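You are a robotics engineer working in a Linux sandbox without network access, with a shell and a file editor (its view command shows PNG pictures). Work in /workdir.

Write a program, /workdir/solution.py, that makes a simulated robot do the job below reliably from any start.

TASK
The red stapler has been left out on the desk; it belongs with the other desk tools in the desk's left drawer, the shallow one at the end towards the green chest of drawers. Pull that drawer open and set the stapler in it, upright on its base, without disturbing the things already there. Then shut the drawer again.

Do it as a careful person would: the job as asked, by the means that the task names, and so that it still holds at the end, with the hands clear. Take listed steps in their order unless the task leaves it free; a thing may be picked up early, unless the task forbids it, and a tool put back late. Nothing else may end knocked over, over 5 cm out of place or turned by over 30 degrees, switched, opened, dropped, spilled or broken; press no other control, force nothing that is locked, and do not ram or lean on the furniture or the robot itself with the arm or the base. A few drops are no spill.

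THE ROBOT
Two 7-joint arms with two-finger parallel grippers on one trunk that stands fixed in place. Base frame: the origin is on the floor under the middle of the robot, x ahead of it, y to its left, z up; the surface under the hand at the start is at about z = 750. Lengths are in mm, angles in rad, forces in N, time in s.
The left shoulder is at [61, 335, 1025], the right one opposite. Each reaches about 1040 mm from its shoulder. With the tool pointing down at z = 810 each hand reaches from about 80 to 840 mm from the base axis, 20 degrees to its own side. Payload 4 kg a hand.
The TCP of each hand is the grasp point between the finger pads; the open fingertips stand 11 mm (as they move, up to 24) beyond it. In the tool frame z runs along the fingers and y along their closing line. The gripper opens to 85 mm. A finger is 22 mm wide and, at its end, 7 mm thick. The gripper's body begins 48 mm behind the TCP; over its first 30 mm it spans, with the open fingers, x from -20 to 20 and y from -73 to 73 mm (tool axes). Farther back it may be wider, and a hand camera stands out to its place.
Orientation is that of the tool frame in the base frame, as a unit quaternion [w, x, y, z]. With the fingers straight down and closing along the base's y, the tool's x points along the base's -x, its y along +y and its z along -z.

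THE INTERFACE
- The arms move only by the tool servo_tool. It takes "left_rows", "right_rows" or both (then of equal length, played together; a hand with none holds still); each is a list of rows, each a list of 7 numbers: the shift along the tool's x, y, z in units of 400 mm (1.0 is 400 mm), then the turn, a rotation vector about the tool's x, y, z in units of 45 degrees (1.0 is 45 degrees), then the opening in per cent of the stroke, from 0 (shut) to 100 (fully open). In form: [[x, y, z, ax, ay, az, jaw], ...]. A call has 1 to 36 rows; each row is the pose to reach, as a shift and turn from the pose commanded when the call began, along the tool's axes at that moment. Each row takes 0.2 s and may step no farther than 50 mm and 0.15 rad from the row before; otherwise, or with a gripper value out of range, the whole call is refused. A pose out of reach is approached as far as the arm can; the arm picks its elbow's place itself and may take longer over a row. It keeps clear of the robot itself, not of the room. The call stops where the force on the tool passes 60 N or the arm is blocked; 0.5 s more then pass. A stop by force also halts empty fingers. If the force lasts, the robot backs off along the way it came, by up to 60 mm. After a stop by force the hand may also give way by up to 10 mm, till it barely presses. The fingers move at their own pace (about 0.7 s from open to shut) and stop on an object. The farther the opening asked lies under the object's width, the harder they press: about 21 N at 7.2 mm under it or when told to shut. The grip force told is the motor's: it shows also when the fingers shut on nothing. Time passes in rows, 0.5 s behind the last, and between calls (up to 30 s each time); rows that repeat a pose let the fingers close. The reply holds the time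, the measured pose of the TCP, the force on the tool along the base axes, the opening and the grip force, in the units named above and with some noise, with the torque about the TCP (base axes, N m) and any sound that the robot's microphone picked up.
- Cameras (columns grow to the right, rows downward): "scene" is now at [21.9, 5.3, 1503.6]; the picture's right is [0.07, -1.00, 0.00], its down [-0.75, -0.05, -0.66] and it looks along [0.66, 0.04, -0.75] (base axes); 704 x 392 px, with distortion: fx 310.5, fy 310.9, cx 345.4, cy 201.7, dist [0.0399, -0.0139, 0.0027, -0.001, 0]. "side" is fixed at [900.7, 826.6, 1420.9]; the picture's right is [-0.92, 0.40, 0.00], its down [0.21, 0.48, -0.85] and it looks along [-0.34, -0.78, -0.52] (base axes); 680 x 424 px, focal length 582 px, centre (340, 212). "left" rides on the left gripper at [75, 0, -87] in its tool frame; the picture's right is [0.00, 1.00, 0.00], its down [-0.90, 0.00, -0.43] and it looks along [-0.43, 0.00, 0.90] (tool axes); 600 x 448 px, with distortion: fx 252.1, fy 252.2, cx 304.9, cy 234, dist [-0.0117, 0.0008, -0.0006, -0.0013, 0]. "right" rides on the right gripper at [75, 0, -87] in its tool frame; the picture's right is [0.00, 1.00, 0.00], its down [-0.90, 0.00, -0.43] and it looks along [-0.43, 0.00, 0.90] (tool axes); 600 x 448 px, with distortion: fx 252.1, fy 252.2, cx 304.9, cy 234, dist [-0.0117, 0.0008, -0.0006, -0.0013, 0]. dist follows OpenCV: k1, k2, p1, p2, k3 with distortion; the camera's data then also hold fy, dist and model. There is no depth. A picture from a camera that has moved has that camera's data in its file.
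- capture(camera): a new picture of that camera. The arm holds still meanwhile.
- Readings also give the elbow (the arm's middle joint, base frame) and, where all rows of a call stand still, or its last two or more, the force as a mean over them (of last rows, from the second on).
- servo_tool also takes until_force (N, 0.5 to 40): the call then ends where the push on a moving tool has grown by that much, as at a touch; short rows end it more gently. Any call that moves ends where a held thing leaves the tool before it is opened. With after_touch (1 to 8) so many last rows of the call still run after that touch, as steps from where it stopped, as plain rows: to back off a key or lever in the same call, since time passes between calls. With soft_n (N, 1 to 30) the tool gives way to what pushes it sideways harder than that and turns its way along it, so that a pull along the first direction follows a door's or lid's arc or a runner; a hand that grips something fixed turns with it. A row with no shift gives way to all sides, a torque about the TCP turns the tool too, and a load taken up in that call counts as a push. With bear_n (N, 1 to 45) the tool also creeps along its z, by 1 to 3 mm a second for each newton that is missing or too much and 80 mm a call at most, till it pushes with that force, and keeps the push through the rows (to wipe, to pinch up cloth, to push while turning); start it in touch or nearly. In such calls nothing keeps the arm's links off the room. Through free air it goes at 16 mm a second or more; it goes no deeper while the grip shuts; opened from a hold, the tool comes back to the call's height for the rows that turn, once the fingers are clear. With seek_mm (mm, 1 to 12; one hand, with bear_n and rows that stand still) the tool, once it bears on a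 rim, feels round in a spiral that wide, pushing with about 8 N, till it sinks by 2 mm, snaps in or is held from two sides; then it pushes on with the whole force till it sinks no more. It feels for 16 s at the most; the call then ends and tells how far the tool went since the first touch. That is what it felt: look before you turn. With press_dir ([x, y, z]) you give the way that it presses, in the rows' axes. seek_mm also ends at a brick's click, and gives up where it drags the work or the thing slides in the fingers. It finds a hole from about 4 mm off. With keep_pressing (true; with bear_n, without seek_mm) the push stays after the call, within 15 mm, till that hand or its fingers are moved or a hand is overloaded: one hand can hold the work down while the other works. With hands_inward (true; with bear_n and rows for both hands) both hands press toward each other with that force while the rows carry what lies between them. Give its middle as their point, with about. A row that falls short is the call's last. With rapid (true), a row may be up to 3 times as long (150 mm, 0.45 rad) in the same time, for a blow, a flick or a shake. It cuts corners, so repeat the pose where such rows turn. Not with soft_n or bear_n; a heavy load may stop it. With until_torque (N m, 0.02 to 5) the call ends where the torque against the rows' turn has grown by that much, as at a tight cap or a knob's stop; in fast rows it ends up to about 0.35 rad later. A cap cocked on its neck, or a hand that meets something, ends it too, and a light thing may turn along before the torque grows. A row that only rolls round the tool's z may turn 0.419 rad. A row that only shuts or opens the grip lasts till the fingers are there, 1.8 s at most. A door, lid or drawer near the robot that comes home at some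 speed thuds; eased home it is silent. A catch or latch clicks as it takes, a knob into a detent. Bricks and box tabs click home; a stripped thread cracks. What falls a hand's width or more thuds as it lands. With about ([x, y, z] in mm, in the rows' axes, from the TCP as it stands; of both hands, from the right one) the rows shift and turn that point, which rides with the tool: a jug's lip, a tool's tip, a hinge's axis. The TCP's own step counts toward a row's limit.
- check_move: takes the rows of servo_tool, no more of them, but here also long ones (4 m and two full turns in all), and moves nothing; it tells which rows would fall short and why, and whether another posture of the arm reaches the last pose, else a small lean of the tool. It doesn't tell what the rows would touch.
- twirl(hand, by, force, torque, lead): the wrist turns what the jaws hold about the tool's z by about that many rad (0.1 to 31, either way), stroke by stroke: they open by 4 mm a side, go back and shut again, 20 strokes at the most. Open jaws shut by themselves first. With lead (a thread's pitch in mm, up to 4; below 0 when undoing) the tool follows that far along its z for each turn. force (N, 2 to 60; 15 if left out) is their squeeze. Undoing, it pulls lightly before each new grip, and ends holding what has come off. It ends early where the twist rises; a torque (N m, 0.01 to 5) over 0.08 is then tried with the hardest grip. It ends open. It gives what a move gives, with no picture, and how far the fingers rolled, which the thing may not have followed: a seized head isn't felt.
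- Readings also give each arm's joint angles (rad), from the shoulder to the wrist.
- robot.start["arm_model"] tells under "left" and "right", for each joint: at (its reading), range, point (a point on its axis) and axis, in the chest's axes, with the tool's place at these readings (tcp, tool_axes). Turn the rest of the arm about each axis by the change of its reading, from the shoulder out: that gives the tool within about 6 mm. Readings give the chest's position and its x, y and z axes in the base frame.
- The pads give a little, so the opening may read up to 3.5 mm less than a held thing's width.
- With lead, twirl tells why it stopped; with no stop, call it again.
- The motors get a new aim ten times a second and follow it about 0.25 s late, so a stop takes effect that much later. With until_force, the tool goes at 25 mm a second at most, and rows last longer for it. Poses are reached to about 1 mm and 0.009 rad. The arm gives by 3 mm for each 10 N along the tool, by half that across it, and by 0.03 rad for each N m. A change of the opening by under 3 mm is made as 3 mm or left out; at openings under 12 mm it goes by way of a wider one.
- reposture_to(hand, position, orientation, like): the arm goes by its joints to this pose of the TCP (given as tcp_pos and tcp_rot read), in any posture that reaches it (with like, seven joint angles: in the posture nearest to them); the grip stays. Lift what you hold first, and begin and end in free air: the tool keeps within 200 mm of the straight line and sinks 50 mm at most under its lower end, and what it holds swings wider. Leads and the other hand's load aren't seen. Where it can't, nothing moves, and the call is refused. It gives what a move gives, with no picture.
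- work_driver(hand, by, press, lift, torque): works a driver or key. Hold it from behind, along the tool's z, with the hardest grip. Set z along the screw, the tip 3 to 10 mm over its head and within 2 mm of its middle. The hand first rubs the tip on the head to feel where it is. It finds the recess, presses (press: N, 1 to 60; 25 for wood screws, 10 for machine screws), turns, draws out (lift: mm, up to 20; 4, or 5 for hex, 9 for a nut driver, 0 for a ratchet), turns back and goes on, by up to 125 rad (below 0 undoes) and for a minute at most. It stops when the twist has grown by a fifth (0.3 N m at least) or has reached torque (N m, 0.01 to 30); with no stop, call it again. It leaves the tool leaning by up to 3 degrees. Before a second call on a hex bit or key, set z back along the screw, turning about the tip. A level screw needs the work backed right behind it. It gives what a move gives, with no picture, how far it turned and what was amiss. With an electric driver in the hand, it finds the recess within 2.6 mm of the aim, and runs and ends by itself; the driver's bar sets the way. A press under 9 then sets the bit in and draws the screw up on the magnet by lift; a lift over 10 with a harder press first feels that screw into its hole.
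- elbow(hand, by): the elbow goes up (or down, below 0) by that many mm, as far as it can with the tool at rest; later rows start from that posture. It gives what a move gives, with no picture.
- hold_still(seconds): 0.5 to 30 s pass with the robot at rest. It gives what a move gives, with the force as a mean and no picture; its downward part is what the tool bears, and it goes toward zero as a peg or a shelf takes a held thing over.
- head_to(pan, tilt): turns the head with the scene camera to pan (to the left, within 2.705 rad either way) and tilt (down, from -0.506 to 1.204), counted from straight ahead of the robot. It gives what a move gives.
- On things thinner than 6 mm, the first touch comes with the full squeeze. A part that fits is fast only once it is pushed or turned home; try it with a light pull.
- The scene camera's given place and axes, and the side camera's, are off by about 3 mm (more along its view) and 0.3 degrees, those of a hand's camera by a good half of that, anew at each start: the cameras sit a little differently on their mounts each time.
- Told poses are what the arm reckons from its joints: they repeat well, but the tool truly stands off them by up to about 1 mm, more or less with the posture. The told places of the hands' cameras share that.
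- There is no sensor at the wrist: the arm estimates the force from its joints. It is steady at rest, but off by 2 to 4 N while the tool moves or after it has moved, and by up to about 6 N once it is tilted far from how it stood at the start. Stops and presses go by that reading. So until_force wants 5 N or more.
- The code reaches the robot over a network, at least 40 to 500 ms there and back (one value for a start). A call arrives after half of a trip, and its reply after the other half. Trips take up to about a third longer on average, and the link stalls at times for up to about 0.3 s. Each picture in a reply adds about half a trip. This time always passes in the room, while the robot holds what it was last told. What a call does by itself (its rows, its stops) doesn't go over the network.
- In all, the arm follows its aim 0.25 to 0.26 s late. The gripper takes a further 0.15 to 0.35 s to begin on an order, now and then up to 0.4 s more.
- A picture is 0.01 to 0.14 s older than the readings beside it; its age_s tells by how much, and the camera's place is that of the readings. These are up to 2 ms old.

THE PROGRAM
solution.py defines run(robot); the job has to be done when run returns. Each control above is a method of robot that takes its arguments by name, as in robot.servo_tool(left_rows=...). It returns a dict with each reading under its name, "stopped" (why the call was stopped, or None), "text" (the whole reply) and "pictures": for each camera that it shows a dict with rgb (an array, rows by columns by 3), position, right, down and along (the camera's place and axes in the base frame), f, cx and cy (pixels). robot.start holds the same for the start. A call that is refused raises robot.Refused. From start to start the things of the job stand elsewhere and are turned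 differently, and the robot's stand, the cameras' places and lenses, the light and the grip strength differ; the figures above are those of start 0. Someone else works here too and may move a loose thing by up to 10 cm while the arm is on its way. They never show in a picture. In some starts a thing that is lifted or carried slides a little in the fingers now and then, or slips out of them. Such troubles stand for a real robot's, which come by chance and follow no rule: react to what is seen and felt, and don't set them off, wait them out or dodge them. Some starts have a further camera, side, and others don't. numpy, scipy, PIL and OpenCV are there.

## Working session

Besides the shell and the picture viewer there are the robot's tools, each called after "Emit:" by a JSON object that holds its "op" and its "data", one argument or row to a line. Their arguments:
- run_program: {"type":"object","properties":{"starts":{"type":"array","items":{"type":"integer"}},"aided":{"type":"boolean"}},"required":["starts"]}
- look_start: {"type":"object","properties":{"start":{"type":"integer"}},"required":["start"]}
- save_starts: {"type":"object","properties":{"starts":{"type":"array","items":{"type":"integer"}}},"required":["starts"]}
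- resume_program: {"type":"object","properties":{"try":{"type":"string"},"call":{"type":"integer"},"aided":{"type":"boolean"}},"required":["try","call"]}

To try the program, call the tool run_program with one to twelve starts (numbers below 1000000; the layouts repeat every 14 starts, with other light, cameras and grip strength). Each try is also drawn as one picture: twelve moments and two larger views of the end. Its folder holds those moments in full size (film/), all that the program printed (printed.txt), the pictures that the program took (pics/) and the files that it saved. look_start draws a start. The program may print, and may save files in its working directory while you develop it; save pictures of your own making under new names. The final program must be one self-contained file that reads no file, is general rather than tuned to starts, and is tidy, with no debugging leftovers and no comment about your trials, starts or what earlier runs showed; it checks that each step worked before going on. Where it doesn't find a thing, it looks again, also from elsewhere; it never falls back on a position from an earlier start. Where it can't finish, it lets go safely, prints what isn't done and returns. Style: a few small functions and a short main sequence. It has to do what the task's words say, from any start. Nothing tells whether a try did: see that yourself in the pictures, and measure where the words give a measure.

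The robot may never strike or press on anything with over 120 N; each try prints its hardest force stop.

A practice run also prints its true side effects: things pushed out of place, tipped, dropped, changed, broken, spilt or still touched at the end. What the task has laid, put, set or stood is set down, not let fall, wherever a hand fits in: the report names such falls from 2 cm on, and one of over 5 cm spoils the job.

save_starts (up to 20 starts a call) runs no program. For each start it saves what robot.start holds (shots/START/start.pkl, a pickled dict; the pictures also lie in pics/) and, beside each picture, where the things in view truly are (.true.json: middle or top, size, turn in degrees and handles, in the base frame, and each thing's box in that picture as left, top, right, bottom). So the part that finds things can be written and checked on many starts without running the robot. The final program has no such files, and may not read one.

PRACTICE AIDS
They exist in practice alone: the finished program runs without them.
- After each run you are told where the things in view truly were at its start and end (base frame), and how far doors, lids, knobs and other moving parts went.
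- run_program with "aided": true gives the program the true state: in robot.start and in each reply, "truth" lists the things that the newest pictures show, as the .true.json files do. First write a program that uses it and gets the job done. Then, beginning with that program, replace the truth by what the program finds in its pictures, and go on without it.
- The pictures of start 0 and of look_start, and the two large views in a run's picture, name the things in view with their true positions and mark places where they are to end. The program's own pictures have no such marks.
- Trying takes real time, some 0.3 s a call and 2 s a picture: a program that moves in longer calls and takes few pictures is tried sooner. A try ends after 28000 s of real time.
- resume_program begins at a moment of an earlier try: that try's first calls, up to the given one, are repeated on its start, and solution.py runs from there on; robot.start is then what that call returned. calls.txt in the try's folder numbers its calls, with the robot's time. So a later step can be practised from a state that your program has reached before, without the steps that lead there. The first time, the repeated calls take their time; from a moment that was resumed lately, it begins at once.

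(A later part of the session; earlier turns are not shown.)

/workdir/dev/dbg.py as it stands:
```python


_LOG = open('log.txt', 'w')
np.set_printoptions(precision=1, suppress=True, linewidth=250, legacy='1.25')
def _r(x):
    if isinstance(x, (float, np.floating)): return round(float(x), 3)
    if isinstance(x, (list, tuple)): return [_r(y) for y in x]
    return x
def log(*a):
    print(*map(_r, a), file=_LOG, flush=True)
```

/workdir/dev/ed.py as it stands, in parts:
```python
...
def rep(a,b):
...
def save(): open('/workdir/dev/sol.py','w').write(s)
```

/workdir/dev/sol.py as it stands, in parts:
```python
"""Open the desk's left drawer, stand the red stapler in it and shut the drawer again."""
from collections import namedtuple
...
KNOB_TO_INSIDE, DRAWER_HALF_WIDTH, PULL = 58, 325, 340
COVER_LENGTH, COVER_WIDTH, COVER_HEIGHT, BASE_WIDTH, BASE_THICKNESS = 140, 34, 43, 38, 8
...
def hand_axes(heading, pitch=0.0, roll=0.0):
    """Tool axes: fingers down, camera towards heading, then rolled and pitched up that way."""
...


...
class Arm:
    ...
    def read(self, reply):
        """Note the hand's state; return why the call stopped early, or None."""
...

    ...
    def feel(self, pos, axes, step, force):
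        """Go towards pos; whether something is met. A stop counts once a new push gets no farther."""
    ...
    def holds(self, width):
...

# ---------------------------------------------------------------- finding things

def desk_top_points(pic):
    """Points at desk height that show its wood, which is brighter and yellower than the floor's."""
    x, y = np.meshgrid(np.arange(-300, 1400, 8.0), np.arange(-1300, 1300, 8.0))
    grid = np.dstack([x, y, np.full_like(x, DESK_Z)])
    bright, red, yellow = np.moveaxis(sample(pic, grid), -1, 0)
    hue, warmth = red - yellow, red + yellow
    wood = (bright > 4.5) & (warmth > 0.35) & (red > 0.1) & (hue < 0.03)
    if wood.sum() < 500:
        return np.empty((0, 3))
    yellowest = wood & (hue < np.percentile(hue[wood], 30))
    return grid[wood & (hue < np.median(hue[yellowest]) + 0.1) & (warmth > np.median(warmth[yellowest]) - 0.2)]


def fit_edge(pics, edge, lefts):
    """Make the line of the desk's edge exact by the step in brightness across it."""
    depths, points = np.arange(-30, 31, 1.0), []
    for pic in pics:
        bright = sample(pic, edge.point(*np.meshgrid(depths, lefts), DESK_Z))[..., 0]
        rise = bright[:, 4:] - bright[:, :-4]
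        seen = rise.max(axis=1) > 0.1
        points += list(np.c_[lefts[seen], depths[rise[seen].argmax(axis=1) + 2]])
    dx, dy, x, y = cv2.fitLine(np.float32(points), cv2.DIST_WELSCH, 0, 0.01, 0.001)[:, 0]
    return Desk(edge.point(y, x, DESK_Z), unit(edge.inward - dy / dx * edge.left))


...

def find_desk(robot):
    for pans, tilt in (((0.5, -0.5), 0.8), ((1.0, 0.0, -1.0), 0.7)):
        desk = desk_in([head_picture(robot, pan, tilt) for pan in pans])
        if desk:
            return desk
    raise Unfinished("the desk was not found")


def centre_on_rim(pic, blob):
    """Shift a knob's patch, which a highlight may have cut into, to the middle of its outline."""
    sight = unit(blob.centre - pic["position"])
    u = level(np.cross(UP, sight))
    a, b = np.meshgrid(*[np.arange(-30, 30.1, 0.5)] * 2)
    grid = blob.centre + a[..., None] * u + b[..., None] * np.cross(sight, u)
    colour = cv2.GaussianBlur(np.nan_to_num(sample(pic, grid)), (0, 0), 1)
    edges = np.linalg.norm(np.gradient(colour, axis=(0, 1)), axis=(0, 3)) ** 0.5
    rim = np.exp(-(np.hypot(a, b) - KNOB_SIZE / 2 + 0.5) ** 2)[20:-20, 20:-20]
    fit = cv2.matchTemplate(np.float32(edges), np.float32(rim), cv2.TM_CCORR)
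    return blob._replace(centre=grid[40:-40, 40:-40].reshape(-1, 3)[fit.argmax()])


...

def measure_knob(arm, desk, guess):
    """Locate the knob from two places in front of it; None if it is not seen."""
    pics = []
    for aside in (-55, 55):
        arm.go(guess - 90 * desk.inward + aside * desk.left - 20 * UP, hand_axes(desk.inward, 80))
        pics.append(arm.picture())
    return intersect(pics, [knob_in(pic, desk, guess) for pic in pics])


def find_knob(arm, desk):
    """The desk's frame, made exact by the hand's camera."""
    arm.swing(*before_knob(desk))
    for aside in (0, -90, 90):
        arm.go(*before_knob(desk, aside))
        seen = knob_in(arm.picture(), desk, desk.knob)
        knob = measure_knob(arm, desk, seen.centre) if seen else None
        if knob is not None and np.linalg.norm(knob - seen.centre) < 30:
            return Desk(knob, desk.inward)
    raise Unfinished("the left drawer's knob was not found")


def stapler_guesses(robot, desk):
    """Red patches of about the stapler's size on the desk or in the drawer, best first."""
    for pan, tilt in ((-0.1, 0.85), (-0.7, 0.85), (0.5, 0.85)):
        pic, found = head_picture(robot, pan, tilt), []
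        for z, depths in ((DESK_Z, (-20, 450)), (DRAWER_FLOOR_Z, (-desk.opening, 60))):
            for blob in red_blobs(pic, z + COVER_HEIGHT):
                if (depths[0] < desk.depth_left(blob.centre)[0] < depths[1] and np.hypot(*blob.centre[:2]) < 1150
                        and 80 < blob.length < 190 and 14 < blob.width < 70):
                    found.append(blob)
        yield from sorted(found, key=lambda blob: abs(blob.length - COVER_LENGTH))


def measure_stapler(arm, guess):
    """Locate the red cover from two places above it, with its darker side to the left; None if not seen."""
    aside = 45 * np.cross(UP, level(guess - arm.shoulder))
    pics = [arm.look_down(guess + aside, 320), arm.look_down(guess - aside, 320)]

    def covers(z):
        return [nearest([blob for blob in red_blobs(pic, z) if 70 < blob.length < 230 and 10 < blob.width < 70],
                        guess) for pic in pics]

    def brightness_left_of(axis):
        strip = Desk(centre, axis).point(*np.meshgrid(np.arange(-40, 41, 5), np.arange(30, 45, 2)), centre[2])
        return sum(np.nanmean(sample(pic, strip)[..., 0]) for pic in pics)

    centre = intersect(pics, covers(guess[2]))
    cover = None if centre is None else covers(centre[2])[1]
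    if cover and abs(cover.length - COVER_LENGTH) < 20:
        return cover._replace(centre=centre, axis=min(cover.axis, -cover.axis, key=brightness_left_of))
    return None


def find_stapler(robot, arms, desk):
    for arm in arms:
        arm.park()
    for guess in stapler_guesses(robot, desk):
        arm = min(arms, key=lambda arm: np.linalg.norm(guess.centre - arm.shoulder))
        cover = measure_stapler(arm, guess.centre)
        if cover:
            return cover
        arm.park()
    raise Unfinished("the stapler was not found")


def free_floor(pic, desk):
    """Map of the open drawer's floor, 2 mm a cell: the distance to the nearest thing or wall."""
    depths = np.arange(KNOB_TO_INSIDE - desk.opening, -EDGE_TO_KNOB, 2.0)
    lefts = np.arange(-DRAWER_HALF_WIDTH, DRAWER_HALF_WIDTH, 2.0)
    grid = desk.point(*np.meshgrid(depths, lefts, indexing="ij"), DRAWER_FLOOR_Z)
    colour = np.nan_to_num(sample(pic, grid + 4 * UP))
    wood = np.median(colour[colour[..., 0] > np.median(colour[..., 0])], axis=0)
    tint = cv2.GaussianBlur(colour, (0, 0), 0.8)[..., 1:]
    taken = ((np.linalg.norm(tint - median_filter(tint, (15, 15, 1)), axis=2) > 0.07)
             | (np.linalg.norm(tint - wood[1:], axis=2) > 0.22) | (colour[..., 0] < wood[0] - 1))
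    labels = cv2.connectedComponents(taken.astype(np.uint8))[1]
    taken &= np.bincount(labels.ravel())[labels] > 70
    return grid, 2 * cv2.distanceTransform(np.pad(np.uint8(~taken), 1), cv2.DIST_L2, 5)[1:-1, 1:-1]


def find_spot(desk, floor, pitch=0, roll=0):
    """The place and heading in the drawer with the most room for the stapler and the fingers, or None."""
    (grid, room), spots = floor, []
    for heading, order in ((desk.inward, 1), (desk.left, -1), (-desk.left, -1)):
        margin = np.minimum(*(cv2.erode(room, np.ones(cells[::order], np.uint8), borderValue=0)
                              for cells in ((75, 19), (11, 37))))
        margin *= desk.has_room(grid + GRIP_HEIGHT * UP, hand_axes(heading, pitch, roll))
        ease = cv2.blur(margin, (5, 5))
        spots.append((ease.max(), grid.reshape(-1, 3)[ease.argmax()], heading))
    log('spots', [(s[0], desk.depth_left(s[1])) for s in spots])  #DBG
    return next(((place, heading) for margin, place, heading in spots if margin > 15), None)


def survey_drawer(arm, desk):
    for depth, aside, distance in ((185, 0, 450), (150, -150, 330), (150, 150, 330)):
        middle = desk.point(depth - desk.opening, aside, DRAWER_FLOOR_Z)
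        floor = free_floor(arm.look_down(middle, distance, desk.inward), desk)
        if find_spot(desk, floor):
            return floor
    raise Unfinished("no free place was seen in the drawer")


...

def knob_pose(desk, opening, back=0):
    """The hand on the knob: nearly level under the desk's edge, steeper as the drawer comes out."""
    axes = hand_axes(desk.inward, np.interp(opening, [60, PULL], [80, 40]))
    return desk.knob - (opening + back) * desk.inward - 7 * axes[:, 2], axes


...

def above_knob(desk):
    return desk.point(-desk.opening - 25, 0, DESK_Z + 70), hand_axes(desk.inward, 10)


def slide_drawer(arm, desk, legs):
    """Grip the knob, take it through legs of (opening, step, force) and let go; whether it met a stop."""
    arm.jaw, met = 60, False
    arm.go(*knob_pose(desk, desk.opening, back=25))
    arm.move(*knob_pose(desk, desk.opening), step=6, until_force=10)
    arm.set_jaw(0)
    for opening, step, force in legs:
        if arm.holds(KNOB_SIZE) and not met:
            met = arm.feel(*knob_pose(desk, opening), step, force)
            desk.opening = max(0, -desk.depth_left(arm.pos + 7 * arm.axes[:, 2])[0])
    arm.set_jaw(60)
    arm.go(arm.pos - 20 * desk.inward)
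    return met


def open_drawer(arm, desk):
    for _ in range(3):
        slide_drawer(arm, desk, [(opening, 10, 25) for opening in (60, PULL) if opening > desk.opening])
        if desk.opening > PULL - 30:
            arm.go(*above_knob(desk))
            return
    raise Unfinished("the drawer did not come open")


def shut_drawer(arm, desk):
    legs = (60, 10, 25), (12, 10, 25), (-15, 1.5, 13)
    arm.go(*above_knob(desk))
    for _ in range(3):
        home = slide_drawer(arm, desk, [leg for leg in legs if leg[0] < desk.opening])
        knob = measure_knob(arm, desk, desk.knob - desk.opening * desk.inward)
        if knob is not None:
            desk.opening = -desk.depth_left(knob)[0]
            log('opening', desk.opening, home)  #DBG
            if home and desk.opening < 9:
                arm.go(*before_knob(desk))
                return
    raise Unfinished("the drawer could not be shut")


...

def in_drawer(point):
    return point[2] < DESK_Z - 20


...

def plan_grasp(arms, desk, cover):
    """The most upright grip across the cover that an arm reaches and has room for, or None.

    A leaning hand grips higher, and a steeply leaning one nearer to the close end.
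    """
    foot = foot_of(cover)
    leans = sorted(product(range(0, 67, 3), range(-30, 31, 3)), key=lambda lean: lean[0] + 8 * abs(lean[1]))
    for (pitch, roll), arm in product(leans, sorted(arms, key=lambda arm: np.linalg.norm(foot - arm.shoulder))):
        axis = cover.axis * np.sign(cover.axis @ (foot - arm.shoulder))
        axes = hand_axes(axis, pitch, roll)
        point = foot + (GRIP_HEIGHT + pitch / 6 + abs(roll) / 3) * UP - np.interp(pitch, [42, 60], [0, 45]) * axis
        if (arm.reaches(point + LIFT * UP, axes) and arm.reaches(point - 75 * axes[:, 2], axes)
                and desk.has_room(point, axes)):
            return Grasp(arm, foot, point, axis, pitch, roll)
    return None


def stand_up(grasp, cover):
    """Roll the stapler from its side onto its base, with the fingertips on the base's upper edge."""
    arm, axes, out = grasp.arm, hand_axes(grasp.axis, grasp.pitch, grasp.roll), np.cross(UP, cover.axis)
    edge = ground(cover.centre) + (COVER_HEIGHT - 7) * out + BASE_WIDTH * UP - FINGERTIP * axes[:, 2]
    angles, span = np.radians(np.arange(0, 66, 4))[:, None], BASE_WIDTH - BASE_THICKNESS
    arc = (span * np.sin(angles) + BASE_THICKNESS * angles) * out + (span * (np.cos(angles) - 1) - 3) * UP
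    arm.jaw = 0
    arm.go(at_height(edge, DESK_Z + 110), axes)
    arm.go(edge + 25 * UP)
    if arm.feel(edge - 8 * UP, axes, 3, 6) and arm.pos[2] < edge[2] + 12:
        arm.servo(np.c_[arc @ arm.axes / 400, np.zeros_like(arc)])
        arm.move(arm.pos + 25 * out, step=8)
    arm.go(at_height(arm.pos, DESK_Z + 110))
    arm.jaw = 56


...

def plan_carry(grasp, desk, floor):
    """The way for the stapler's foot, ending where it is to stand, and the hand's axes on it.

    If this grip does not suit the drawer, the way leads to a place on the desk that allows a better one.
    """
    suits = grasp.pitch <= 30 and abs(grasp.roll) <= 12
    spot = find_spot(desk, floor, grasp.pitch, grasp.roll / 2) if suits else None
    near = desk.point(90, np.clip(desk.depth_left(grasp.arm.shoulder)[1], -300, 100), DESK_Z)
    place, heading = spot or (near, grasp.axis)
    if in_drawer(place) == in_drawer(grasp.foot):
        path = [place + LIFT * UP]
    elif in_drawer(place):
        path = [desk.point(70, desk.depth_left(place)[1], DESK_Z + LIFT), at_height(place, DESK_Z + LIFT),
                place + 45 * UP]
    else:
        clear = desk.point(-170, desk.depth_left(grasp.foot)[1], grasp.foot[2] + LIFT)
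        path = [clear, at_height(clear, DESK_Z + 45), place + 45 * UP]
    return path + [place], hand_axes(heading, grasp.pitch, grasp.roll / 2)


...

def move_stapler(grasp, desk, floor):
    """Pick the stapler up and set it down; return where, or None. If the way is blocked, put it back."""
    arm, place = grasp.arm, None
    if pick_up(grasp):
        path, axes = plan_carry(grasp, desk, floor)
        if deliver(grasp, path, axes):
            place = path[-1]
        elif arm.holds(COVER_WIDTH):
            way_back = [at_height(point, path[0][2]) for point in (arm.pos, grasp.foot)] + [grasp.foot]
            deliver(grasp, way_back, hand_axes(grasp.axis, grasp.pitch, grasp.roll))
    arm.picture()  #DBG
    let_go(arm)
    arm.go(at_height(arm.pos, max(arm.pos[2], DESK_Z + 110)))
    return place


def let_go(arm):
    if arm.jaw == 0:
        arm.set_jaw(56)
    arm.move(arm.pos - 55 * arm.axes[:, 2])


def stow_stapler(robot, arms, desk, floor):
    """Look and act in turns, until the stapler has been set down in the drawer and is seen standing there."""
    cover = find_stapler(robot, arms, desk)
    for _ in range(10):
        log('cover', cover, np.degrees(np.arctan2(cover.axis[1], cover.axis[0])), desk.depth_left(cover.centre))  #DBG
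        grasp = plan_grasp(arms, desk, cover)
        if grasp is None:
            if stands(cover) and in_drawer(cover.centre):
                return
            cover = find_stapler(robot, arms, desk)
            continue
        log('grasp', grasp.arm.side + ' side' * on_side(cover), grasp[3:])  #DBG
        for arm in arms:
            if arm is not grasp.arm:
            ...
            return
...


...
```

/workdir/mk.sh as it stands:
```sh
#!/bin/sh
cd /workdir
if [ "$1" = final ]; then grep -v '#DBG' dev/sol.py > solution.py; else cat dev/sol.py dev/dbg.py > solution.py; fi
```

```bash
cd /workdir; cat dev/ed.py; python3 - <<'E'
import numpy as np
sh=np.array([61,335,1025.])
for knob,yaw in (((735,157),0),((680,157),0),((735,250),0),((735,60),0),((739,-15),-45),((775,20),-45)):
    inw=np.array([np.cos(np.radians(yaw)),np.sin(np.radians(yaw)),0])
    for pe in (40,20,10):
        ds=[]
        for o in (0,60,130,200,270,340,365):
            p=np.radians(np.interp(o,[60,340],[80,pe])); z=np.sin(p)*inw-[0,0,np.cos(p)]
            w=np.array([*knob,655])-o*inw-317*z
            ds.append(int(np.linalg.norm(w-sh)))
        print(knob,yaw,pe,ds)
E
grep -A14 '^final' runs/009_start40/log.txt | cut -c1-140
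```

```text
s=open('/workdir/dev/sol.py').read()
def rep(a,b):
    global s
    assert s.count(a)==1,(s.count(a),a)
    s=s.replace(a,b)
def between(a,b,new):
    global s
    i=s.index(a); j=s.index(b,i) if b else len(s)
    s=s[:i]+new+s[j:]
def save(): open('/workdir/dev/sol.py','w').write(s)
(735, 157) 0 40 [511, 471, 400, 340, 292, 254, 242]
(735, 157) 0 20 [511, 471, 391, 335, 305, 296, 277]
(735, 157) 0 10 [511, 471, 388, 339, 325, 335, 315]
(680, 157) 0 40 [474, 437, 369, 311, 265, 231, 224]
(680, 157) 0 20 [474, 437, 357, 300, 267, 256, 240]
(680, 157) 0 10 [474, 437, 353, 301, 283, 291, 273]
(735, 250) 0 40 [487, 444, 369, 302, 246, 200, 185]
(735, 250) 0 20 [487, 444, 358, 297, 262, 251, 229]
(735, 250) 0 10 [487, 444, 355, 301, 285, 297, 273]
(735, 60) 0 40 [552, 515, 452, 400, 359, 329, 320]
(735, 60) 0 20 [552, 515, 444, 395, 370, 362, 347]
(735, 60) 0 10 [552, 515, 441, 399, 387, 395, 378]
(739, -15) -45 40 [570, 528, 460, 402, 356, 321, 308]
(739, -15) -45 20 [570, 528, 453, 402, 376, 369, 351]
(739, -15) -45 10 [570, 528, 451, 408, 397, 408, 388]
(775, 20) -45 40 [592, 552, 487, 434, 391, 359, 347]
(775, 20) -45 20 [592, 552, 481, 433, 409, 403, 386]
(775, 20) -45 10 [592, 552, 479, 439, 429, 439, 421]
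final [array([583.7, -68.7, 646.3]), array([-1.,  0.,  0.]), 142.969, 36.604] [-159.385, -225.958]
right [ 400.  -470.4 1050.1] w 56.1 F [-2.3, 1.2, 1.1] q [-0.6, 0.161, -0.248, 1.676, 0.047, 1.306, 0.344] t 105.1 None []
left [378.1 158.5 819.3] w 60.9 F [-0.3, 0.6, -0.3] q [0.428, 0.447, -0.192, 2.243, 0.543, 0.365, -1.098] t 108.8 None []
left [373.4 157.2 659. ] w 60.9 F [-0.7, 1.2, -0.7] q [0.251, 1.686, -0.864, 2.512, 2.403, 1.958, -2.892] t 114.9 None []
left [398.7 158.  659.7] w 60.9 F [-1.3, 0.4, -0.6] q [0.178, 1.621, -0.86, 2.468, 2.424, 1.852, -2.8] t 116.5 None []
left [398.5 157.8 659.8] w 35.3 F [-0.9, 0.3, -0.6] q [0.178, 1.621, -0.86, 2.468, 2.424, 1.852, -2.8] t 118.0 None []
left [674.2 157.9 656.9] w 35.3 F [-6.9, 1.6, 1.5] q [0.129, 1.682, -0.438, 1.758, 2.997, 1.749, -2.747] t 129.7 None []
left [728.8 157.9 656.9] w 35.3 F [-5.9, 3.1, 2.1] q [0.113, 1.66, -0.429, 1.613, 3.004, 1.583, -2.728] t 132.5 None []
left [731.8 157.8 656.7] w 35.3 F [-3.2, 3.5, 1.6] q [0.113, 1.658, -0.428, 1.604, 3.002, 1.574, -2.728] t 134.3 stopped in row 6 (left hand
left [731.7 156.4 655. ] w 60.9 F [-1.3, 0.4, -1.0] q [0.117, 1.662, -0.429, 1.599, 3.002, 1.574, -2.728] t 135.7 None []
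left [711.8 156.4 655.6] w 60.9 F [-0.9, -1.5, -1.4] q [0.122, 1.669, -0.431, 1.655, 2.998, 1.637, -2.735] t 136.5 None []
left [648.7 102.2 634.1] w 60.9 F [-1.3, -0.5, -1.4] q [0.251, 1.761, -0.503, 1.67, 2.927, 1.796, -2.724] t 137.9 None []
left [648.6 212.4 635.4] w 60.9 F [-1.5, -0.2, -0.6] q [0.077, 1.731, -0.316, 1.826, 3.067, 1.834, -2.855] t 139.5 None []
intersect [739.8 157.6 655.4] [0.121, 0.121] [[36.068, 30.124], [35.477, 30.936]]
opening 3.385
```

```bash
cd /workdir/dev; cp sol.py sol_v2.py; python3 - <<'E'
from ed import *
rep("np.interp(opening, [60, PULL], [80, 40])","np.interp(opening, [60, PULL], [80, 12])")
rep("hand_axes(desk.inward, 10)\n","hand_axes(desk.inward, 12)\n")
save()
E
cd ..; ./mk.sh
```

```text
(no output)
```

Emit:
{"op": "run_program", "data": {
  "starts": [68,82,96,110,84,80]
}}

```text
start 68: the program ran to its end; ended at 142 s after 64 calls; force stops 0; side effects: none; picture: runs/017_start68/film.png
truly, at the start (base frame, mm): desk left drawer middle [955.0, 157.0, 633.0], slid to 0.0 (shut 0.0, open 380.0); stapler middle [830.0, -215.0, 766.0], turned -11.0 degrees; stapler arm middle [831.0, -215.0, 791.0], turned to -0.0 degrees (shut 0.0, open 9.0)
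truly, at the end (base frame, mm): desk left drawer middle [955.0, 157.0, 633.0], slid to 0.0 (shut 0.0, open 380.0); stapler middle [925.0, -46.0, 623.0], turned 1.0 degrees; stapler arm middle [926.0, -46.0, 648.0], turned to -0.0 degrees (shut 0.0, open 9.0)
truly, parts that move: desk left drawer slides from 0 (shut) to 380 (open) mm: 0 at the start, 0 to 340.9 on the way, 0 at the end; stapler arm turns from 0 (shut) to 9 (open) degrees: -0 at the start, -0 to -0 on the way, -0 at the end; notebook cover turns from 0 (shut) to 175 (open) degrees: -0 at the start, -0 to -0 on the way, -0 at the end; hole punch lever turns from 0 (shut) to 16 (open) degrees: -0 at the start, -0 to -0 on the way, -0 at the end; desk right drawer slides from 0 (shut) to 380 (open) mm: 0 at the start, 0 to 0 on the way, 0 at the end
The stapler stands in the drawer, and the drawer is shut.

start 82: the program ran to its end; ended at 130 s after 65 calls; force stops 0; side effects: none; picture: runs/017_start82/film.png
truly, at the start (base frame, mm): desk left drawer middle [955.0, 157.0, 633.0], slid to 0.0 (shut 0.0, open 380.0); stapler middle [830.0, -215.0, 766.0], turned -11.0 degrees; stapler arm middle [831.0, -215.0, 791.0], turned to -0.0 degrees (shut 0.0, open 9.0)
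truly, at the end (base frame, mm): desk left drawer middle [955.0, 157.0, 633.0], slid to 0.0 (shut 0.0, open 380.0); stapler middle [916.0, -76.0, 623.0], turned 0.0 degrees; stapler arm middle [918.0, -76.0, 648.0], turned to -0.0 degrees (shut 0.0, open 9.0)
truly, parts that move: desk left drawer slides from 0 (shut) to 380 (open) mm: 0 at the start, 0 to 336.3 on the way, 0 at the end; stapler arm turns from 0 (shut) to 9 (open) degrees: -0 at the start, -0 to -0 on the way, -0 at the end; notebook cover turns from 0 (shut) to 175 (open) degrees: -0 at the start, -0 to -0 on the way, -0 at the end; hole punch lever turns from 0 (shut) to 16 (open) degrees: -0 at the start, -0 to -0 on the way, -0 at the end; desk right drawer slides from 0 (shut) to 380 (open) mm: 0 at the start, 0 to 0 on the way, 0 at the end
The stapler stands in the drawer, and the drawer is shut.

start 96: the program ran to its end; ended at 139 s after 65 calls; force stops 0; side effects: none; picture: runs/017_start96/film.png
truly, at the start (base frame, mm): desk left drawer middle [955.0, 157.0, 633.0], slid to 0.0 (shut 0.0, open 380.0); stapler middle [830.0, -215.0, 766.0], turned -11.0 degrees; stapler arm middle [831.0, -215.0, 791.0], turned to -0.0 degrees (shut 0.0, open 9.0)
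truly, at the end (base frame, mm): desk left drawer middle [955.0, 157.0, 633.0], slid to 0.0 (shut 0.0, open 380.0); stapler middle [922.0, -78.0, 623.0], turned 1.0 degrees; stapler arm middle [923.0, -78.0, 648.0], turned to -0.0 degrees (shut 0.0, open 9.0)
truly, parts that move: desk left drawer slides from 0 (shut) to 380 (open) mm: 0 at the start, 0 to 330.8 on the way, 0 at the end; stapler arm turns from 0 (shut) to 9 (open) degrees: -0 at the start, -0 to -0 on the way, -0 at the end; notebook cover turns from 0 (shut) to 175 (open) degrees: -0 at the start, -0 to -0 on the way, -0 at the end; hole punch lever turns from 0 (shut) to 16 (open) degrees: -0 at the start, -0 to -0 on the way, -0 at the end; desk right drawer slides from 0 (shut) to 380 (open) mm: 0 at the start, 0 to 0 on the way, 0 at the end
The stapler stands in the drawer, and the drawer is shut.

start 110: the program ran to its end; ended at 133 s after 64 calls; force stops 0; side effects: none; picture: runs/017_start110/film.png
truly, at the start (base frame, mm): desk left drawer middle [955.0, 157.0, 633.0], slid to 0.0 (shut 0.0, open 380.0); stapler middle [830.0, -215.0, 766.0], turned -11.0 degrees
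truly, at the end (base frame, mm): desk left drawer middle [955.0, 157.0, 633.0], slid to 0.0 (shut 0.0, open 380.0); stapler middle [918.0, -79.0, 623.0], turned 0.0 degrees
truly, parts that move: desk left drawer slides from 0 (shut) to 380 (open) mm: 0 at the start, 0 to 337.1 on the way, 0 at the end; stapler arm turns from 0 (shut) to 9 (open) degrees: -0 at the start, -0 to -0 on the way, -0 at the end; notebook cover turns from 0 (shut) to 175 (open) degrees: -0 at the start, -0 to -0 on the way, -0 at the end; hole punch lever turns from 0 (shut) to 16 (open) degrees: -0 at the start, -0 to -0 on the way, -0 at the end; desk right drawer slides from 0 (shut) to 380 (open) mm: 0 at the start, 0 to 0 on the way, 0 at the end
The stapler stands in the drawer, and the drawer is shut.

start 84: the program ran to its end; ended at 140 s after 64 calls; force stops 0; side effects: none; picture: runs/017_start84/film.png
truly, at the start (base frame, mm): desk left drawer middle [893.0, -175.0, 633.0], slid to 0.0 (shut 0.0, open 380.0); stapler middle [788.0, -326.0, 766.0], turned -144.0 degrees; stapler arm middle [787.0, -327.0, 791.0], turned to -0.0 degrees (shut 0.0, open 9.0)
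truly, at the end (base frame, mm): desk left drawer middle [893.0, -175.0, 633.0], slid to -0.0 (shut 0.0, open 380.0); stapler middle [711.0, -310.0, 623.0], turned 135.0 degrees; pen middle [598.0, -633.0, 755.0], turned -65.0 degrees; pencil middle [569.0, -689.0, 754.0], turned -53.0 degrees; coaster middle [488.0, -742.0, 753.0], turned -135.0 degrees; stapler arm middle [710.0, -309.0, 648.0], turned to -0.0 degrees (shut 0.0, open 9.0)
truly, parts that move: desk left drawer slides from 0 (shut) to 380 (open) mm: 0 at the start, 0 to 335.8 on the way, -0 at the end; stapler arm turns from 0 (shut) to 9 (open) degrees: -0 at the start, -0 to -0 on the way, -0 at the end; notebook cover turns from 0 (shut) to 175 (open) degrees: -0 at the start, -0 to -0 on the way, -0 at the end; hole punch lever turns from 0 (shut) to 16 (open) degrees: -0 at the start, -0 to -0 on the way, -0 at the end
The stapler stands in the drawer, and the drawer is shut.

start 80: the program ran to its end; ended at 195 s after 74 calls; force stops 0; side effects: none; picture: runs/017_start80/film.png
truly, at the start (base frame, mm): desk left drawer middle [928.0, -140.0, 633.0], slid to 0.0 (shut 0.0, open 380.0); stapler middle [798.0, -44.0, 766.0], turned -145.0 degrees
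truly, at the end (base frame, mm): desk left drawer middle [928.0, -140.0, 633.0], slid to 0.0 (shut 0.0, open 380.0); stapler middle [759.0, -273.0, 623.0], turned 135.0 degrees; pen middle [627.0, -603.0, 755.0], turned -65.0 degrees; coaster middle [523.0, -707.0, 753.0], turned -135.0 degrees; pencil middle [599.0, -660.0, 754.0], turned -53.0 degrees; stapler arm middle [758.0, -272.0, 648.0], turned to -0.0 degrees (shut 0.0, open 9.0)
truly, parts that move: desk left drawer slides from 0 (shut) to 380 (open) mm: 0 at the start, 0 to 339.6 on the way, 0 at the end; stapler arm turns from 0 (shut) to 9 (open) degrees: -0 at the start, -0 to -0 on the way, -0 at the end; notebook cover turns from 0 (shut) to 175 (open) degrees: -0 at the start, -0 to -0 on the way, -0 at the end; hole punch lever turns from 0 (shut) to 16 (open) degrees: -0 at the start, -0 to -0 on the way, -0 at the end
The stapler stands in the drawer, and the drawer is shut.
```

```bash
cd /workdir; dev/sum.sh 017; for d in runs/017*; do echo $d; grep -B4 '^opened' $d/log.txt | cut -c1-125 | head -4; grep -A8 '^final' $d/log.txt | tail -n7 | cut -c1-125 | sed -n '1,2p;5,6p'; done
```

```text
runs/017_start110 opened 339.2 Gr(15,0) s(-0,-1) s(-0,-1) F(-157,-233) o-1.8  z=641.7 
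runs/017_start68 opened 338.3 Gr(15,0) s(0,0) s(0,-0) F(-154,-201) o0.34  z=640.5 
runs/017_start80 opened 340.7 Gr(18,0) s(1,-0) Gr(30,0) s(2,-0) s(1,-0) F(-151,-212) o-0.0  z=643.9 
runs/017_start82 opened 339.2 Gr(15,0) s(0,-0) s(0,-0) F(-159,-235) o-0.9  z=645. 
runs/017_start84 opened 339.2 Gr(6,0) s(-0,0) s(-0,1) F(-155,-221) o0.38  z=639.5 
runs/017_start96 opened 339.7 Gr(15,0) s(-2,-0) s(-1,-0) F(-155,-235) o4.18  z=640.4 
runs/017_start110
left [397.9 157.2 661. ] w 35.2 F [7.7, 1.1, -7.4] q [0.592, 0.925, 0.038, 2.257, -0.379, -0.232, -0.195] t 51.2 None []
left [397.8 157.2 661.1] w 59.6 F [1.3, -0.9, -0.2] q [0.59, 0.925, 0.037, 2.257, -0.377, -0.232, -0.195] t 53.2 None []
left [374.1 156.7 662.7] w 59.6 F [0.7, -0.5, -1.5] q [0.613, 0.925, 0.01, 2.32, -0.393, -0.298, -0.222] t 54.0 None []
left [374.6 157.5 820. ] w 59.6 F [0.5, -2.4, -1.0] q [0.969, 0.449, 0.482, 2.297, -0.349, 0.281, -0.218] t 55.8 None []
left [373.7 157.  819.3] w 59.6 F [0.0, 0.2, 0.4] q [0.468, 0.435, -0.166, 2.278, 0.614, 0.325, -1.19] t 102.2 None []
left [374.7 157.4 661.6] w 59.6 F [0.1, 1.8, 0.4] q [0.93, 0.977, 0.44, 2.337, 0.653, -0.375, -1.339] t 103.7 None []
left [669.7 156.8 655.2] w 35.2 F [-6.5, 1.9, -2.4] q [1.328, 1.995, 0.953, 1.794, -0.833, -0.749, -1.117] t 118.8 None []
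left [719.4 156.9 655.2] w 35.2 F [-5.4, 2.4, -3.2] q [1.21, 1.979, 1.018, 1.676, -0.777, -0.724, -1.084] t 121.3 None []
runs/017_start68
left [396.3 158.  664.7] w 35.6 F [7.4, -0.9, -6.5] q [0.606, 0.915, 0.056, 2.272, -0.316, -0.241, -0.267] t 53.4 None []
left [396.2 158.  664.8] w 60.8 F [1.9, -1.9, -2.2] q [0.607, 0.915, 0.056, 2.272, -0.318, -0.239, -0.265] t 55.3 None []
left [373.3 157.2 666.2] w 60.8 F [-0.9, -1.1, -2.7] q [0.621, 0.913, 0.031, 2.325, -0.328, -0.283, -0.284] t 56.2 None []
left [371.6 156.  820.2] w 60.8 F [-0.1, -2.2, -3.0] q [0.951, 0.44, 0.445, 2.304, -0.291, 0.267, -0.288] t 58.1 None []
left [373.7 158.3 818.7] w 60.8 F [-0.6, -1.2, -2.4] q [0.49, 0.435, -0.143, 2.281, 0.618, 0.319, -1.197] t 108.3 None []
left [371.8 156.  665.4] w 60.8 F [0.5, -2.1, -2.7] q [0.953, 0.967, 0.445, 2.342, 0.649, -0.36, -1.361] t 110.0 None []
left [667.1 158.4 660. ] w 35.6 F [-8.4, 0.8, -1.2] q [1.337, 1.995, 0.96, 1.815, -0.817, -0.75, -1.148] t 126.0 None []
left [716.4 158.3 659.9] w 35.6 F [-7.5, 2.5, -2.1] q [1.223, 1.981, 1.026, 1.691, -0.771, -0.712, -1.103] t 128.7 None []
runs/017_start80
left [534.7 253.7 662. ] w 35.3 F [6.3, -1.2, -7.9] q [0.597, 1.133, 0.813, 1.927, 1.557, -0.827, -1.127] t 63.0 None []
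left [534.7 253.7 662. ] w 59.5 F [-0.8, -2.1, 0.8] q [0.597, 1.134, 0.813, 1.925, 1.56, -0.827, -1.133] t 65.5 None []
left [517.2 266.6 665.2] w 60.0 F [0.3, -4.5, -0.3] q [0.578, 1.115, 0.81, 1.99, 1.527, -0.826, -1.045] t 67.5 None []
left [518.1 269.4 819.9] w 60.0 F [-1.6, 0.0, -0.4] q [0.709, 0.801, 1.052, 1.96, 2.0, -0.958, -1.401] t 69.6 None []
left [517.4 271.1 820.5] w 60.0 F [-0.9, -0.2, 0.8] q [-0.267, 0.621, -0.426, 1.936, 0.23, 0.476, 0.52] t 157.8 None []
left [516.1 270.8 664.3] w 60.0 F [0.1, -0.6, 0.9] q [-0.124, 0.96, -0.218, 1.965, 0.325, 0.087, 0.475] t 159.8 None []
left [727.9  60.2 660.3] w 35.5 F [-5.1, 1.5, 4.4] q [-0.328, 1.751, -0.695, 1.447, 1.019, -0.812, 0.424] t 175.8 None []
left [763.9  24.5 660.1] w 35.3 F [-4.5, -1.5, 4.0] q [-0.232, 1.766, -0.731, 1.293, 1.023, -0.744, 0.34] t 178.8 None []
runs/017_start82
left [400.1 157.3 659.8] w 35.1 F [6.4, -0.9, -5.1] q [0.597, 0.93, 0.042, 2.257, -0.38, -0.244, -0.211] t 49.6 None []
left [400.1 157.3 659.9] w 60.1 F [0.9, 0.6, -1.2] q [0.595, 0.93, 0.042, 2.257, -0.38, -0.244, -0.211] t 51.6 None []
left [376.5 157.  661.8] w 60.1 F [0.7, 0.1, -0.2] q [0.623, 0.927, 0.023, 2.313, -0.398, -0.29, -0.232] t 52.3 None []
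left [377.4 156.8 819.3] w 60.1 F [0.5, 0.7, -1.0] q [0.958, 0.452, 0.475, 2.292, -0.351, 0.278, -0.218] t 54.0 None []
left [374.8 157.9 818.2] w 60.1 F [0.4, 0.5, -0.9] q [0.497, 0.438, -0.127, 2.274, 0.571, 0.318, -1.145] t 99.8 None []
left [376.7 157.6 661.7] w 60.1 F [0.2, 1.2, -0.8] q [0.913, 0.97, 0.415, 2.33, 0.614, -0.349, -1.3] t 101.4 None []
left [671.5 156.  657. ] w 35.1 F [-7.8, -3.3, -0.4] q [1.311, 1.974, 0.941, 1.796, -0.824, -0.77, -1.1] t 115.9 None []
left [722.1 155.8 657. ] w 35.1 F [-8.1, -4.7, -0.9] q [1.197, 1.963, 1.005, 1.667, -0.787, -0.73, -1.052] t 118.5 None []
runs/017_start84
left [501.6 216.9 660.7] w 35.3 F [7.5, -1.3, -5.5] q [0.218, 0.942, 0.072, 2.005, 1.682, -0.178, -1.098] t 51.0 None []
left [501.6 216.9 660.7] w 60.1 F [1.2, 0.2, 1.6] q [0.22, 0.942, 0.073, 2.005, 1.686, -0.18, -1.1] t 53.0 None []
left [484.7 231.9 663.6] w 60.1 F [-1.1, -1.3, 2.4] q [0.169, 0.927, 0.047, 2.068, 1.424, -0.164, -0.796] t 53.9 None []
left [483.  232.1 820.1] w 60.1 F [-0.1, -0.1, 2.4] q [0.559, 0.579, 0.59, 2.063, 2.26, -0.593, -1.682] t 55.8 None []
left [482.8 231.2 819.9] w 60.1 F [-0.5, 1.1, 2.3] q [-0.168, 0.578, -0.419, 2.028, 0.246, 0.421, 0.396] t 109.7 None []
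left [484.1 234.2 662.7] w 60.1 F [-0.2, -1.5, 1.8] q [0.023, 0.941, -0.148, 2.07, 0.339, -0.031, 0.347] t 111.3 None []
left [693.4  23.9 657.3] w 35.3 F [-1.7, 8.2, 8.4] q [-0.119, 1.66, -0.461, 1.539, 0.812, -1.077, 0.363] t 125.7 None []
left [728.4 -11.2 657.2] w 35.3 F [-1.2, 7.3, 8.4] q [-0.045, 1.677, -0.496, 1.391, 0.785, -0.993, 0.307] t 128.3 None []
runs/017_start96
left [404.  157.4 658.8] w 35.2 F [5.2, 1.2, -6.9] q [0.6, 0.932, 0.059, 2.243, -0.332, -0.223, -0.25] t 53.0 None []
left [404.1 157.4 658.9] w 60.8 F [0.2, -1.8, 0.6] q [0.599, 0.932, 0.058, 2.243, -0.33, -0.222, -0.25] t 54.9 None []
left [381.4 154.8 662.3] w 60.8 F [2.5, -2.1, 1.6] q [0.627, 0.923, 0.04, 2.299, -0.346, -0.269, -0.267] t 55.8 None []
left [381.3 156.  819.7] w 60.8 F [-0.2, -0.5, 0.8] q [0.93, 0.452, 0.445, 2.278, -0.3, 0.284, -0.264] t 57.6 None []
left [380.4 156.  820. ] w 60.8 F [0.2, -0.1, 0.5] q [0.494, 0.438, -0.126, 2.26, 0.555, 0.323, -1.122] t 107.9 None []
left [379.8 155.5 660.3] w 60.8 F [1.4, -0.2, 3.4] q [0.899, 0.969, 0.4, 2.314, 0.62, -0.332, -1.306] t 109.7 None []
left [675.6 157.8 655.9] w 35.2 F [-5.4, 6.0, 8.7] q [1.293, 1.969, 0.935, 1.782, -0.831, -0.775, -1.075] t 124.5 None []
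left [726.5 157.6 655.7] w 35.2 F [-4.7, 6.4, 9.2] q [1.187, 1.963, 1.011, 1.653, -0.789, -0.721, -1.044] t 127.2 None []
```

View /workdir/runs/017_start68/film.png

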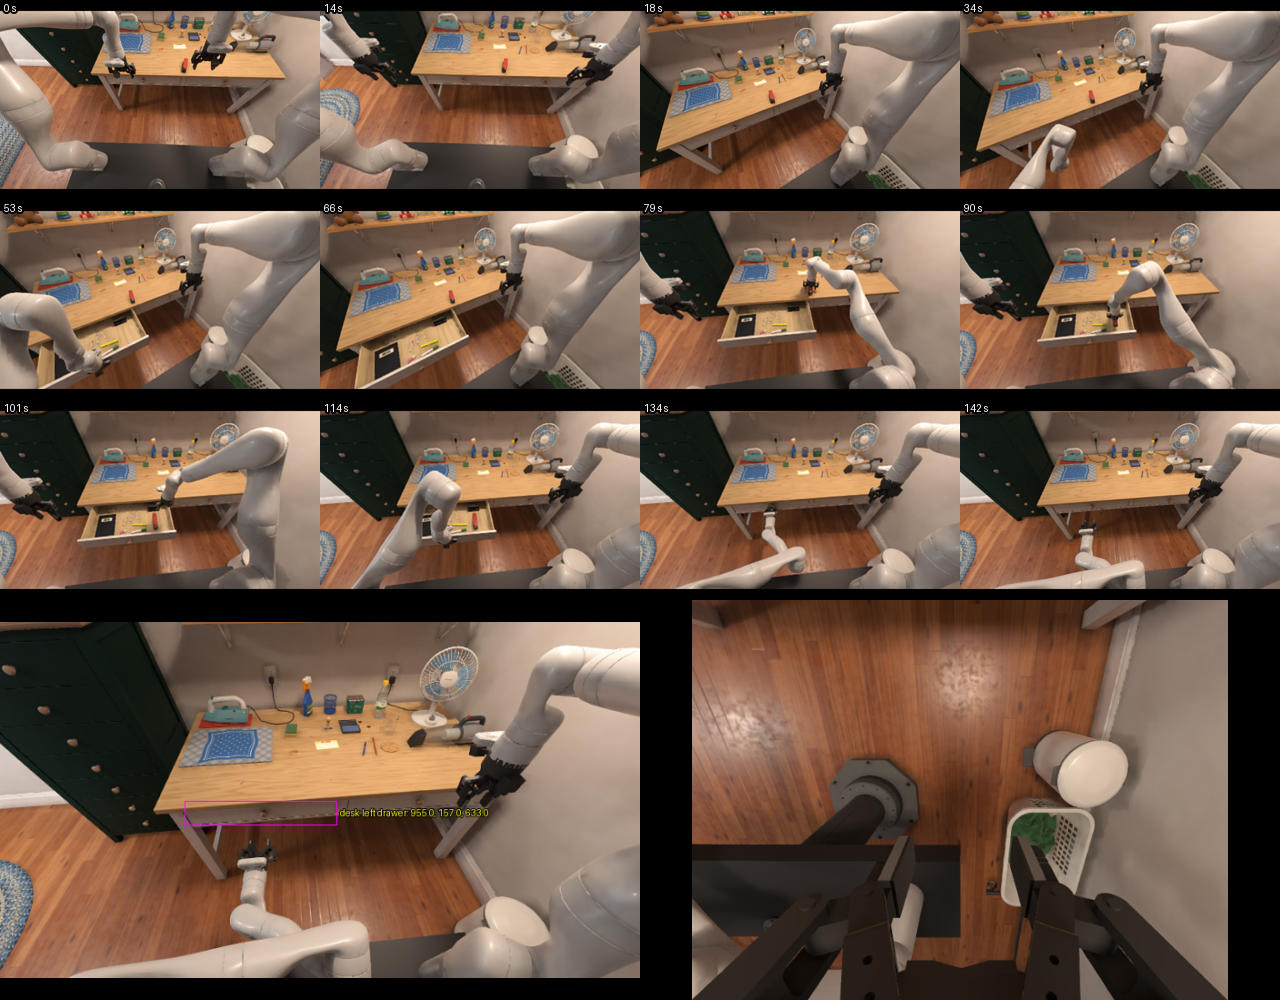

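```bash
cd /workdir; grep -A18 '^final' runs/017_start68/log.txt | cut -c1-150; grep -B12 '^opened' runs/017_start80/log.txt | cut -c1-150;  grep -A3 '^opened' runs/017_start80/log.txt | cut -c1-150
```

```text
final [array([582.1, -44.3, 651.2]), array([1., 0., 0.]), 140.138, 35.756] [-154.732, -201.557]
right [ 399.5 -470.5 1049.8] w 56.0 F [0.3, -0.3, 2.1] q [-0.597, 0.159, -0.236, 1.677, 0.037, 1.306, 0.356] t 104.5 None []
left [373.7 158.3 818.7] w 60.8 F [-0.6, -1.2, -2.4] q [0.49, 0.435, -0.143, 2.281, 0.618, 0.319, -1.197] t 108.3 None []
left [371.8 156.  665.4] w 60.8 F [0.5, -2.1, -2.7] q [0.953, 0.967, 0.445, 2.342, 0.649, -0.36, -1.361] t 110.0 None []
left [395.4 155.7 665.4] w 60.8 F [0.3, -0.7, -1.4] q [0.859, 0.948, 0.393, 2.279, 0.714, -0.297, -1.356] t 112.5 None []
left [395.5 157.9 665.5] w 35.6 F [-0.5, 1.1, -1.0] q [0.86, 0.948, 0.394, 2.278, 0.712, -0.286, -1.36] t 114.4 None []
left [667.1 158.4 660. ] w 35.6 F [-8.4, 0.8, -1.2] q [1.337, 1.995, 0.96, 1.815, -0.817, -0.75, -1.148] t 126.0 None []
left [716.4 158.3 659.9] w 35.6 F [-7.5, 2.5, -2.1] q [1.223, 1.981, 1.026, 1.691, -0.771, -0.712, -1.103] t 128.7 None []
left [729.1 158.4 659.6] w 35.2 F [-1.0, 0.4, -0.6] q [1.194, 1.974, 1.04, 1.66, -0.763, -0.702, -1.086] t 132.0 stopped in row 13 (left hand): the fo
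left [729.4 158.4 659.5] w 35.2 F [-2.7, -0.7, -0.4] q [1.192, 1.974, 1.038, 1.658, -0.763, -0.703, -1.084] t 133.8 stopped in row 5 (left hand): the 
left [729.4 158.4 659.5] w 60.8 F [-1.1, -0.5, -2.7] q [1.192, 1.974, 1.038, 1.658, -0.763, -0.703, -1.082] t 135.5 None []
left [709.3 158.5 659.6] w 60.8 F [-1.2, -1.3, -3.6] q [1.234, 1.974, 1.007, 1.712, -0.777, -0.73, -1.093] t 136.3 None []
left [647.  102.3 638.1] w 60.8 F [0.0, -1.0, -2.7] q [1.428, 1.967, 0.899, 1.721, -1.026, -0.654, -0.901] t 138.4 None []
left [646.  212.5 638.4] w 60.8 F [-0.1, -1.2, -2.1] q [1.199, 1.991, 0.806, 1.869, -0.826, -1.019, -1.087] t 140.2 None []
intersect [735.8 158.6 659. ] [0.271, 0.271] [[35.835, 29.438], [35.494, 29.055]]
opening 0.34 True
left [535.9 156.7 715.1] w 60.8 F [-0.6, -2.4, -1.9] q [1.468, 1.723, 0.686, 2.243, -0.784, -1.002, -1.101] t 142.3 None []
left [640.5 164.7 715.8] w 85.2 F [-0.4, -3.0, -2.2] q [0.305, 1.477, 0.548, 1.915, 0.606, -1.798, -0.328] t 33.8 None []
left [670.7  37.7 639.9] w 85.2 F [-2.2, -4.3, -4.1] q [0.45, 1.648, 0.34, 1.593, 0.351, -1.604, -0.293] t 36.5 None []
left [748.2 115.7 640.6] w 85.2 F [0.3, -3.8, -3.5] q [0.288, 1.672, 0.449, 1.37, 0.476, -1.517, -0.44] t 39.8 None []
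intersect [776.4  11.3 657.7] [0.5, 0.5] [[34.947, 29.642], [34.798, 29.811]]
left [753.9  35.4 659.5] w 60.5 F [-1.0, -3.2, -2.0] q [0.408, 1.618, 0.389, 1.367, 0.4, -1.4, -0.421] t 43.0 None []
left [771.6  16.2 658.1] w 60.5 F [0.1, -3.5, -2.6] q [0.419, 1.628, 0.379, 1.283, 0.394, -1.323, -0.44] t 45.2 None []
left [772.   16.4 658.5] w 35.3 F [0.9, -4.3, -2.3] q [0.415, 1.628, 0.382, 1.278, 0.403, -1.325, -0.445] t 47.5 None []
left [731.   57.4 658.7] w 35.3 F [4.5, -6.2, -3.8] q [0.393, 1.613, 0.4, 1.459, 0.415, -1.489, -0.393] t 50.9 None []
left [534.7 253.7 662. ] w 35.3 F [6.3, -1.2, -7.9] q [0.597, 1.133, 0.813, 1.927, 1.557, -0.827, -1.127] t 63.0 None []
left [534.7 253.7 662. ] w 59.5 F [-0.8, -2.1, 0.8] q [0.597, 1.134, 0.813, 1.925, 1.56, -0.827, -1.133] t 65.5 None []
left [517.2 266.6 665.2] w 60.0 F [0.3, -4.5, -0.3] q [0.578, 1.115, 0.81, 1.99, 1.527, -0.826, -1.045] t 67.5 None []
left [518.1 269.4 819.9] w 60.0 F [-1.6, 0.0, -0.4] q [0.709, 0.801, 1.052, 1.96, 2.0, -0.958, -1.401] t 69.6 None []
opened 340.776
opened 340.776
left [631.8 155.8 950.4] w 59.5 F [1.4, -0.8, 0.7] q [0.803, 0.792, 1.131, 1.443, 2.128, -1.239, -1.915] t 71.8 None []
spots [[48.667, [-158.776, -221.0]], [35.731, [-110.776, -213.0]], [29.181, [-110.776, -195.0]]]
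left [ 399.6  469.8 1049.7] w 60.0 F [-0.2, -0.2, -0.8] q [-0.63, 0.161, -0.279, 1.679, 0.047, 1.302, 0.347] t 84.0 None []
```

```bash
cd /workdir/dev; python3 - <<'E'
import re
s=open('sol.py').read()
head,rest=s.split("# ---------------------------------------------------------------- finding things\n",1)
rest=re.sub(r"# -{64} .*\n","",rest)
parts=re.split(r"\n+(?=def )","\n"+rest.strip("\n"))
F={re.match(r"def (\w+)",p).group(1):p.strip("\n") for p in parts if p.strip()}
order=[("the desk",["desk_top_points","fit_edge","desk_in","find_desk"]),
("the drawer",["knob_pose","before_knob","above_knob","centre_on_rim","knob_in","measure_knob","find_knob","slide_drawer","open_drawer","shut_drawer","free_floor","find_spot","survey_drawer"]),
("finding the stapler",["stapler_guesses","measure_stapler","find_stapler","in_drawer","ground","on_side","stands","foot_of"]),
("handling the stapler",["plan_grasp","stand_up","in_line","pick_up","plan_carry","deliver","let_go","move_stapler","stow_stapler"]),
("the job",["run"])]
assert sorted(F)==sorted(n for _,ns in order for n in ns)
out=head+"\n\n".join("# "+"-"*64+" "+t+"\n\n"+"\n\n\n".join(F[n] for n in ns)+"\n" for t,ns in order)
open('sol.py','w').write(out)
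E
python3 - <<'E'
from ed import *
rep("""            if arm.jaw == 0:
                arm.feel(at_height""","""            if arm.holds(COVER_WIDTH):
                arm.feel(at_height""")
save()
E
cd ..; ./mk.sh; python3 -m pyflakes solution.py 2>&1 | head; awk 'length>120' dev/sol.py | grep -v DBG; sort dev/sol.py > /tmp/a; sort dev/sol_v2.py > /tmp/b; diff /tmp/a /tmp/b
```

```text
python3.13: No module named pyflakes
135d134
< 
178c177
<             if arm.holds(COVER_WIDTH):
---
>             if arm.jaw == 0:
413c412
<     axes = hand_axes(desk.inward, np.interp(opening, [60, PULL], [80, 12]))
---
>     axes = hand_axes(desk.inward, np.interp(opening, [60, PULL], [80, 40]))
542c541
<     return desk.point(-desk.opening - 25, 0, DESK_Z + 70), hand_axes(desk.inward, 12)
---
>     return desk.point(-desk.opening - 25, 0, DESK_Z + 70), hand_axes(desk.inward, 10)
582c581
< # ---------------------------------------------------------------- finding the stapler
---
> # ---------------------------------------------------------------- finding things
584d582
< # ---------------------------------------------------------------- handling the stapler
587d584
< # ---------------------------------------------------------------- the desk
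589a587
> # ---------------------------------------------------------------- the stapler
```

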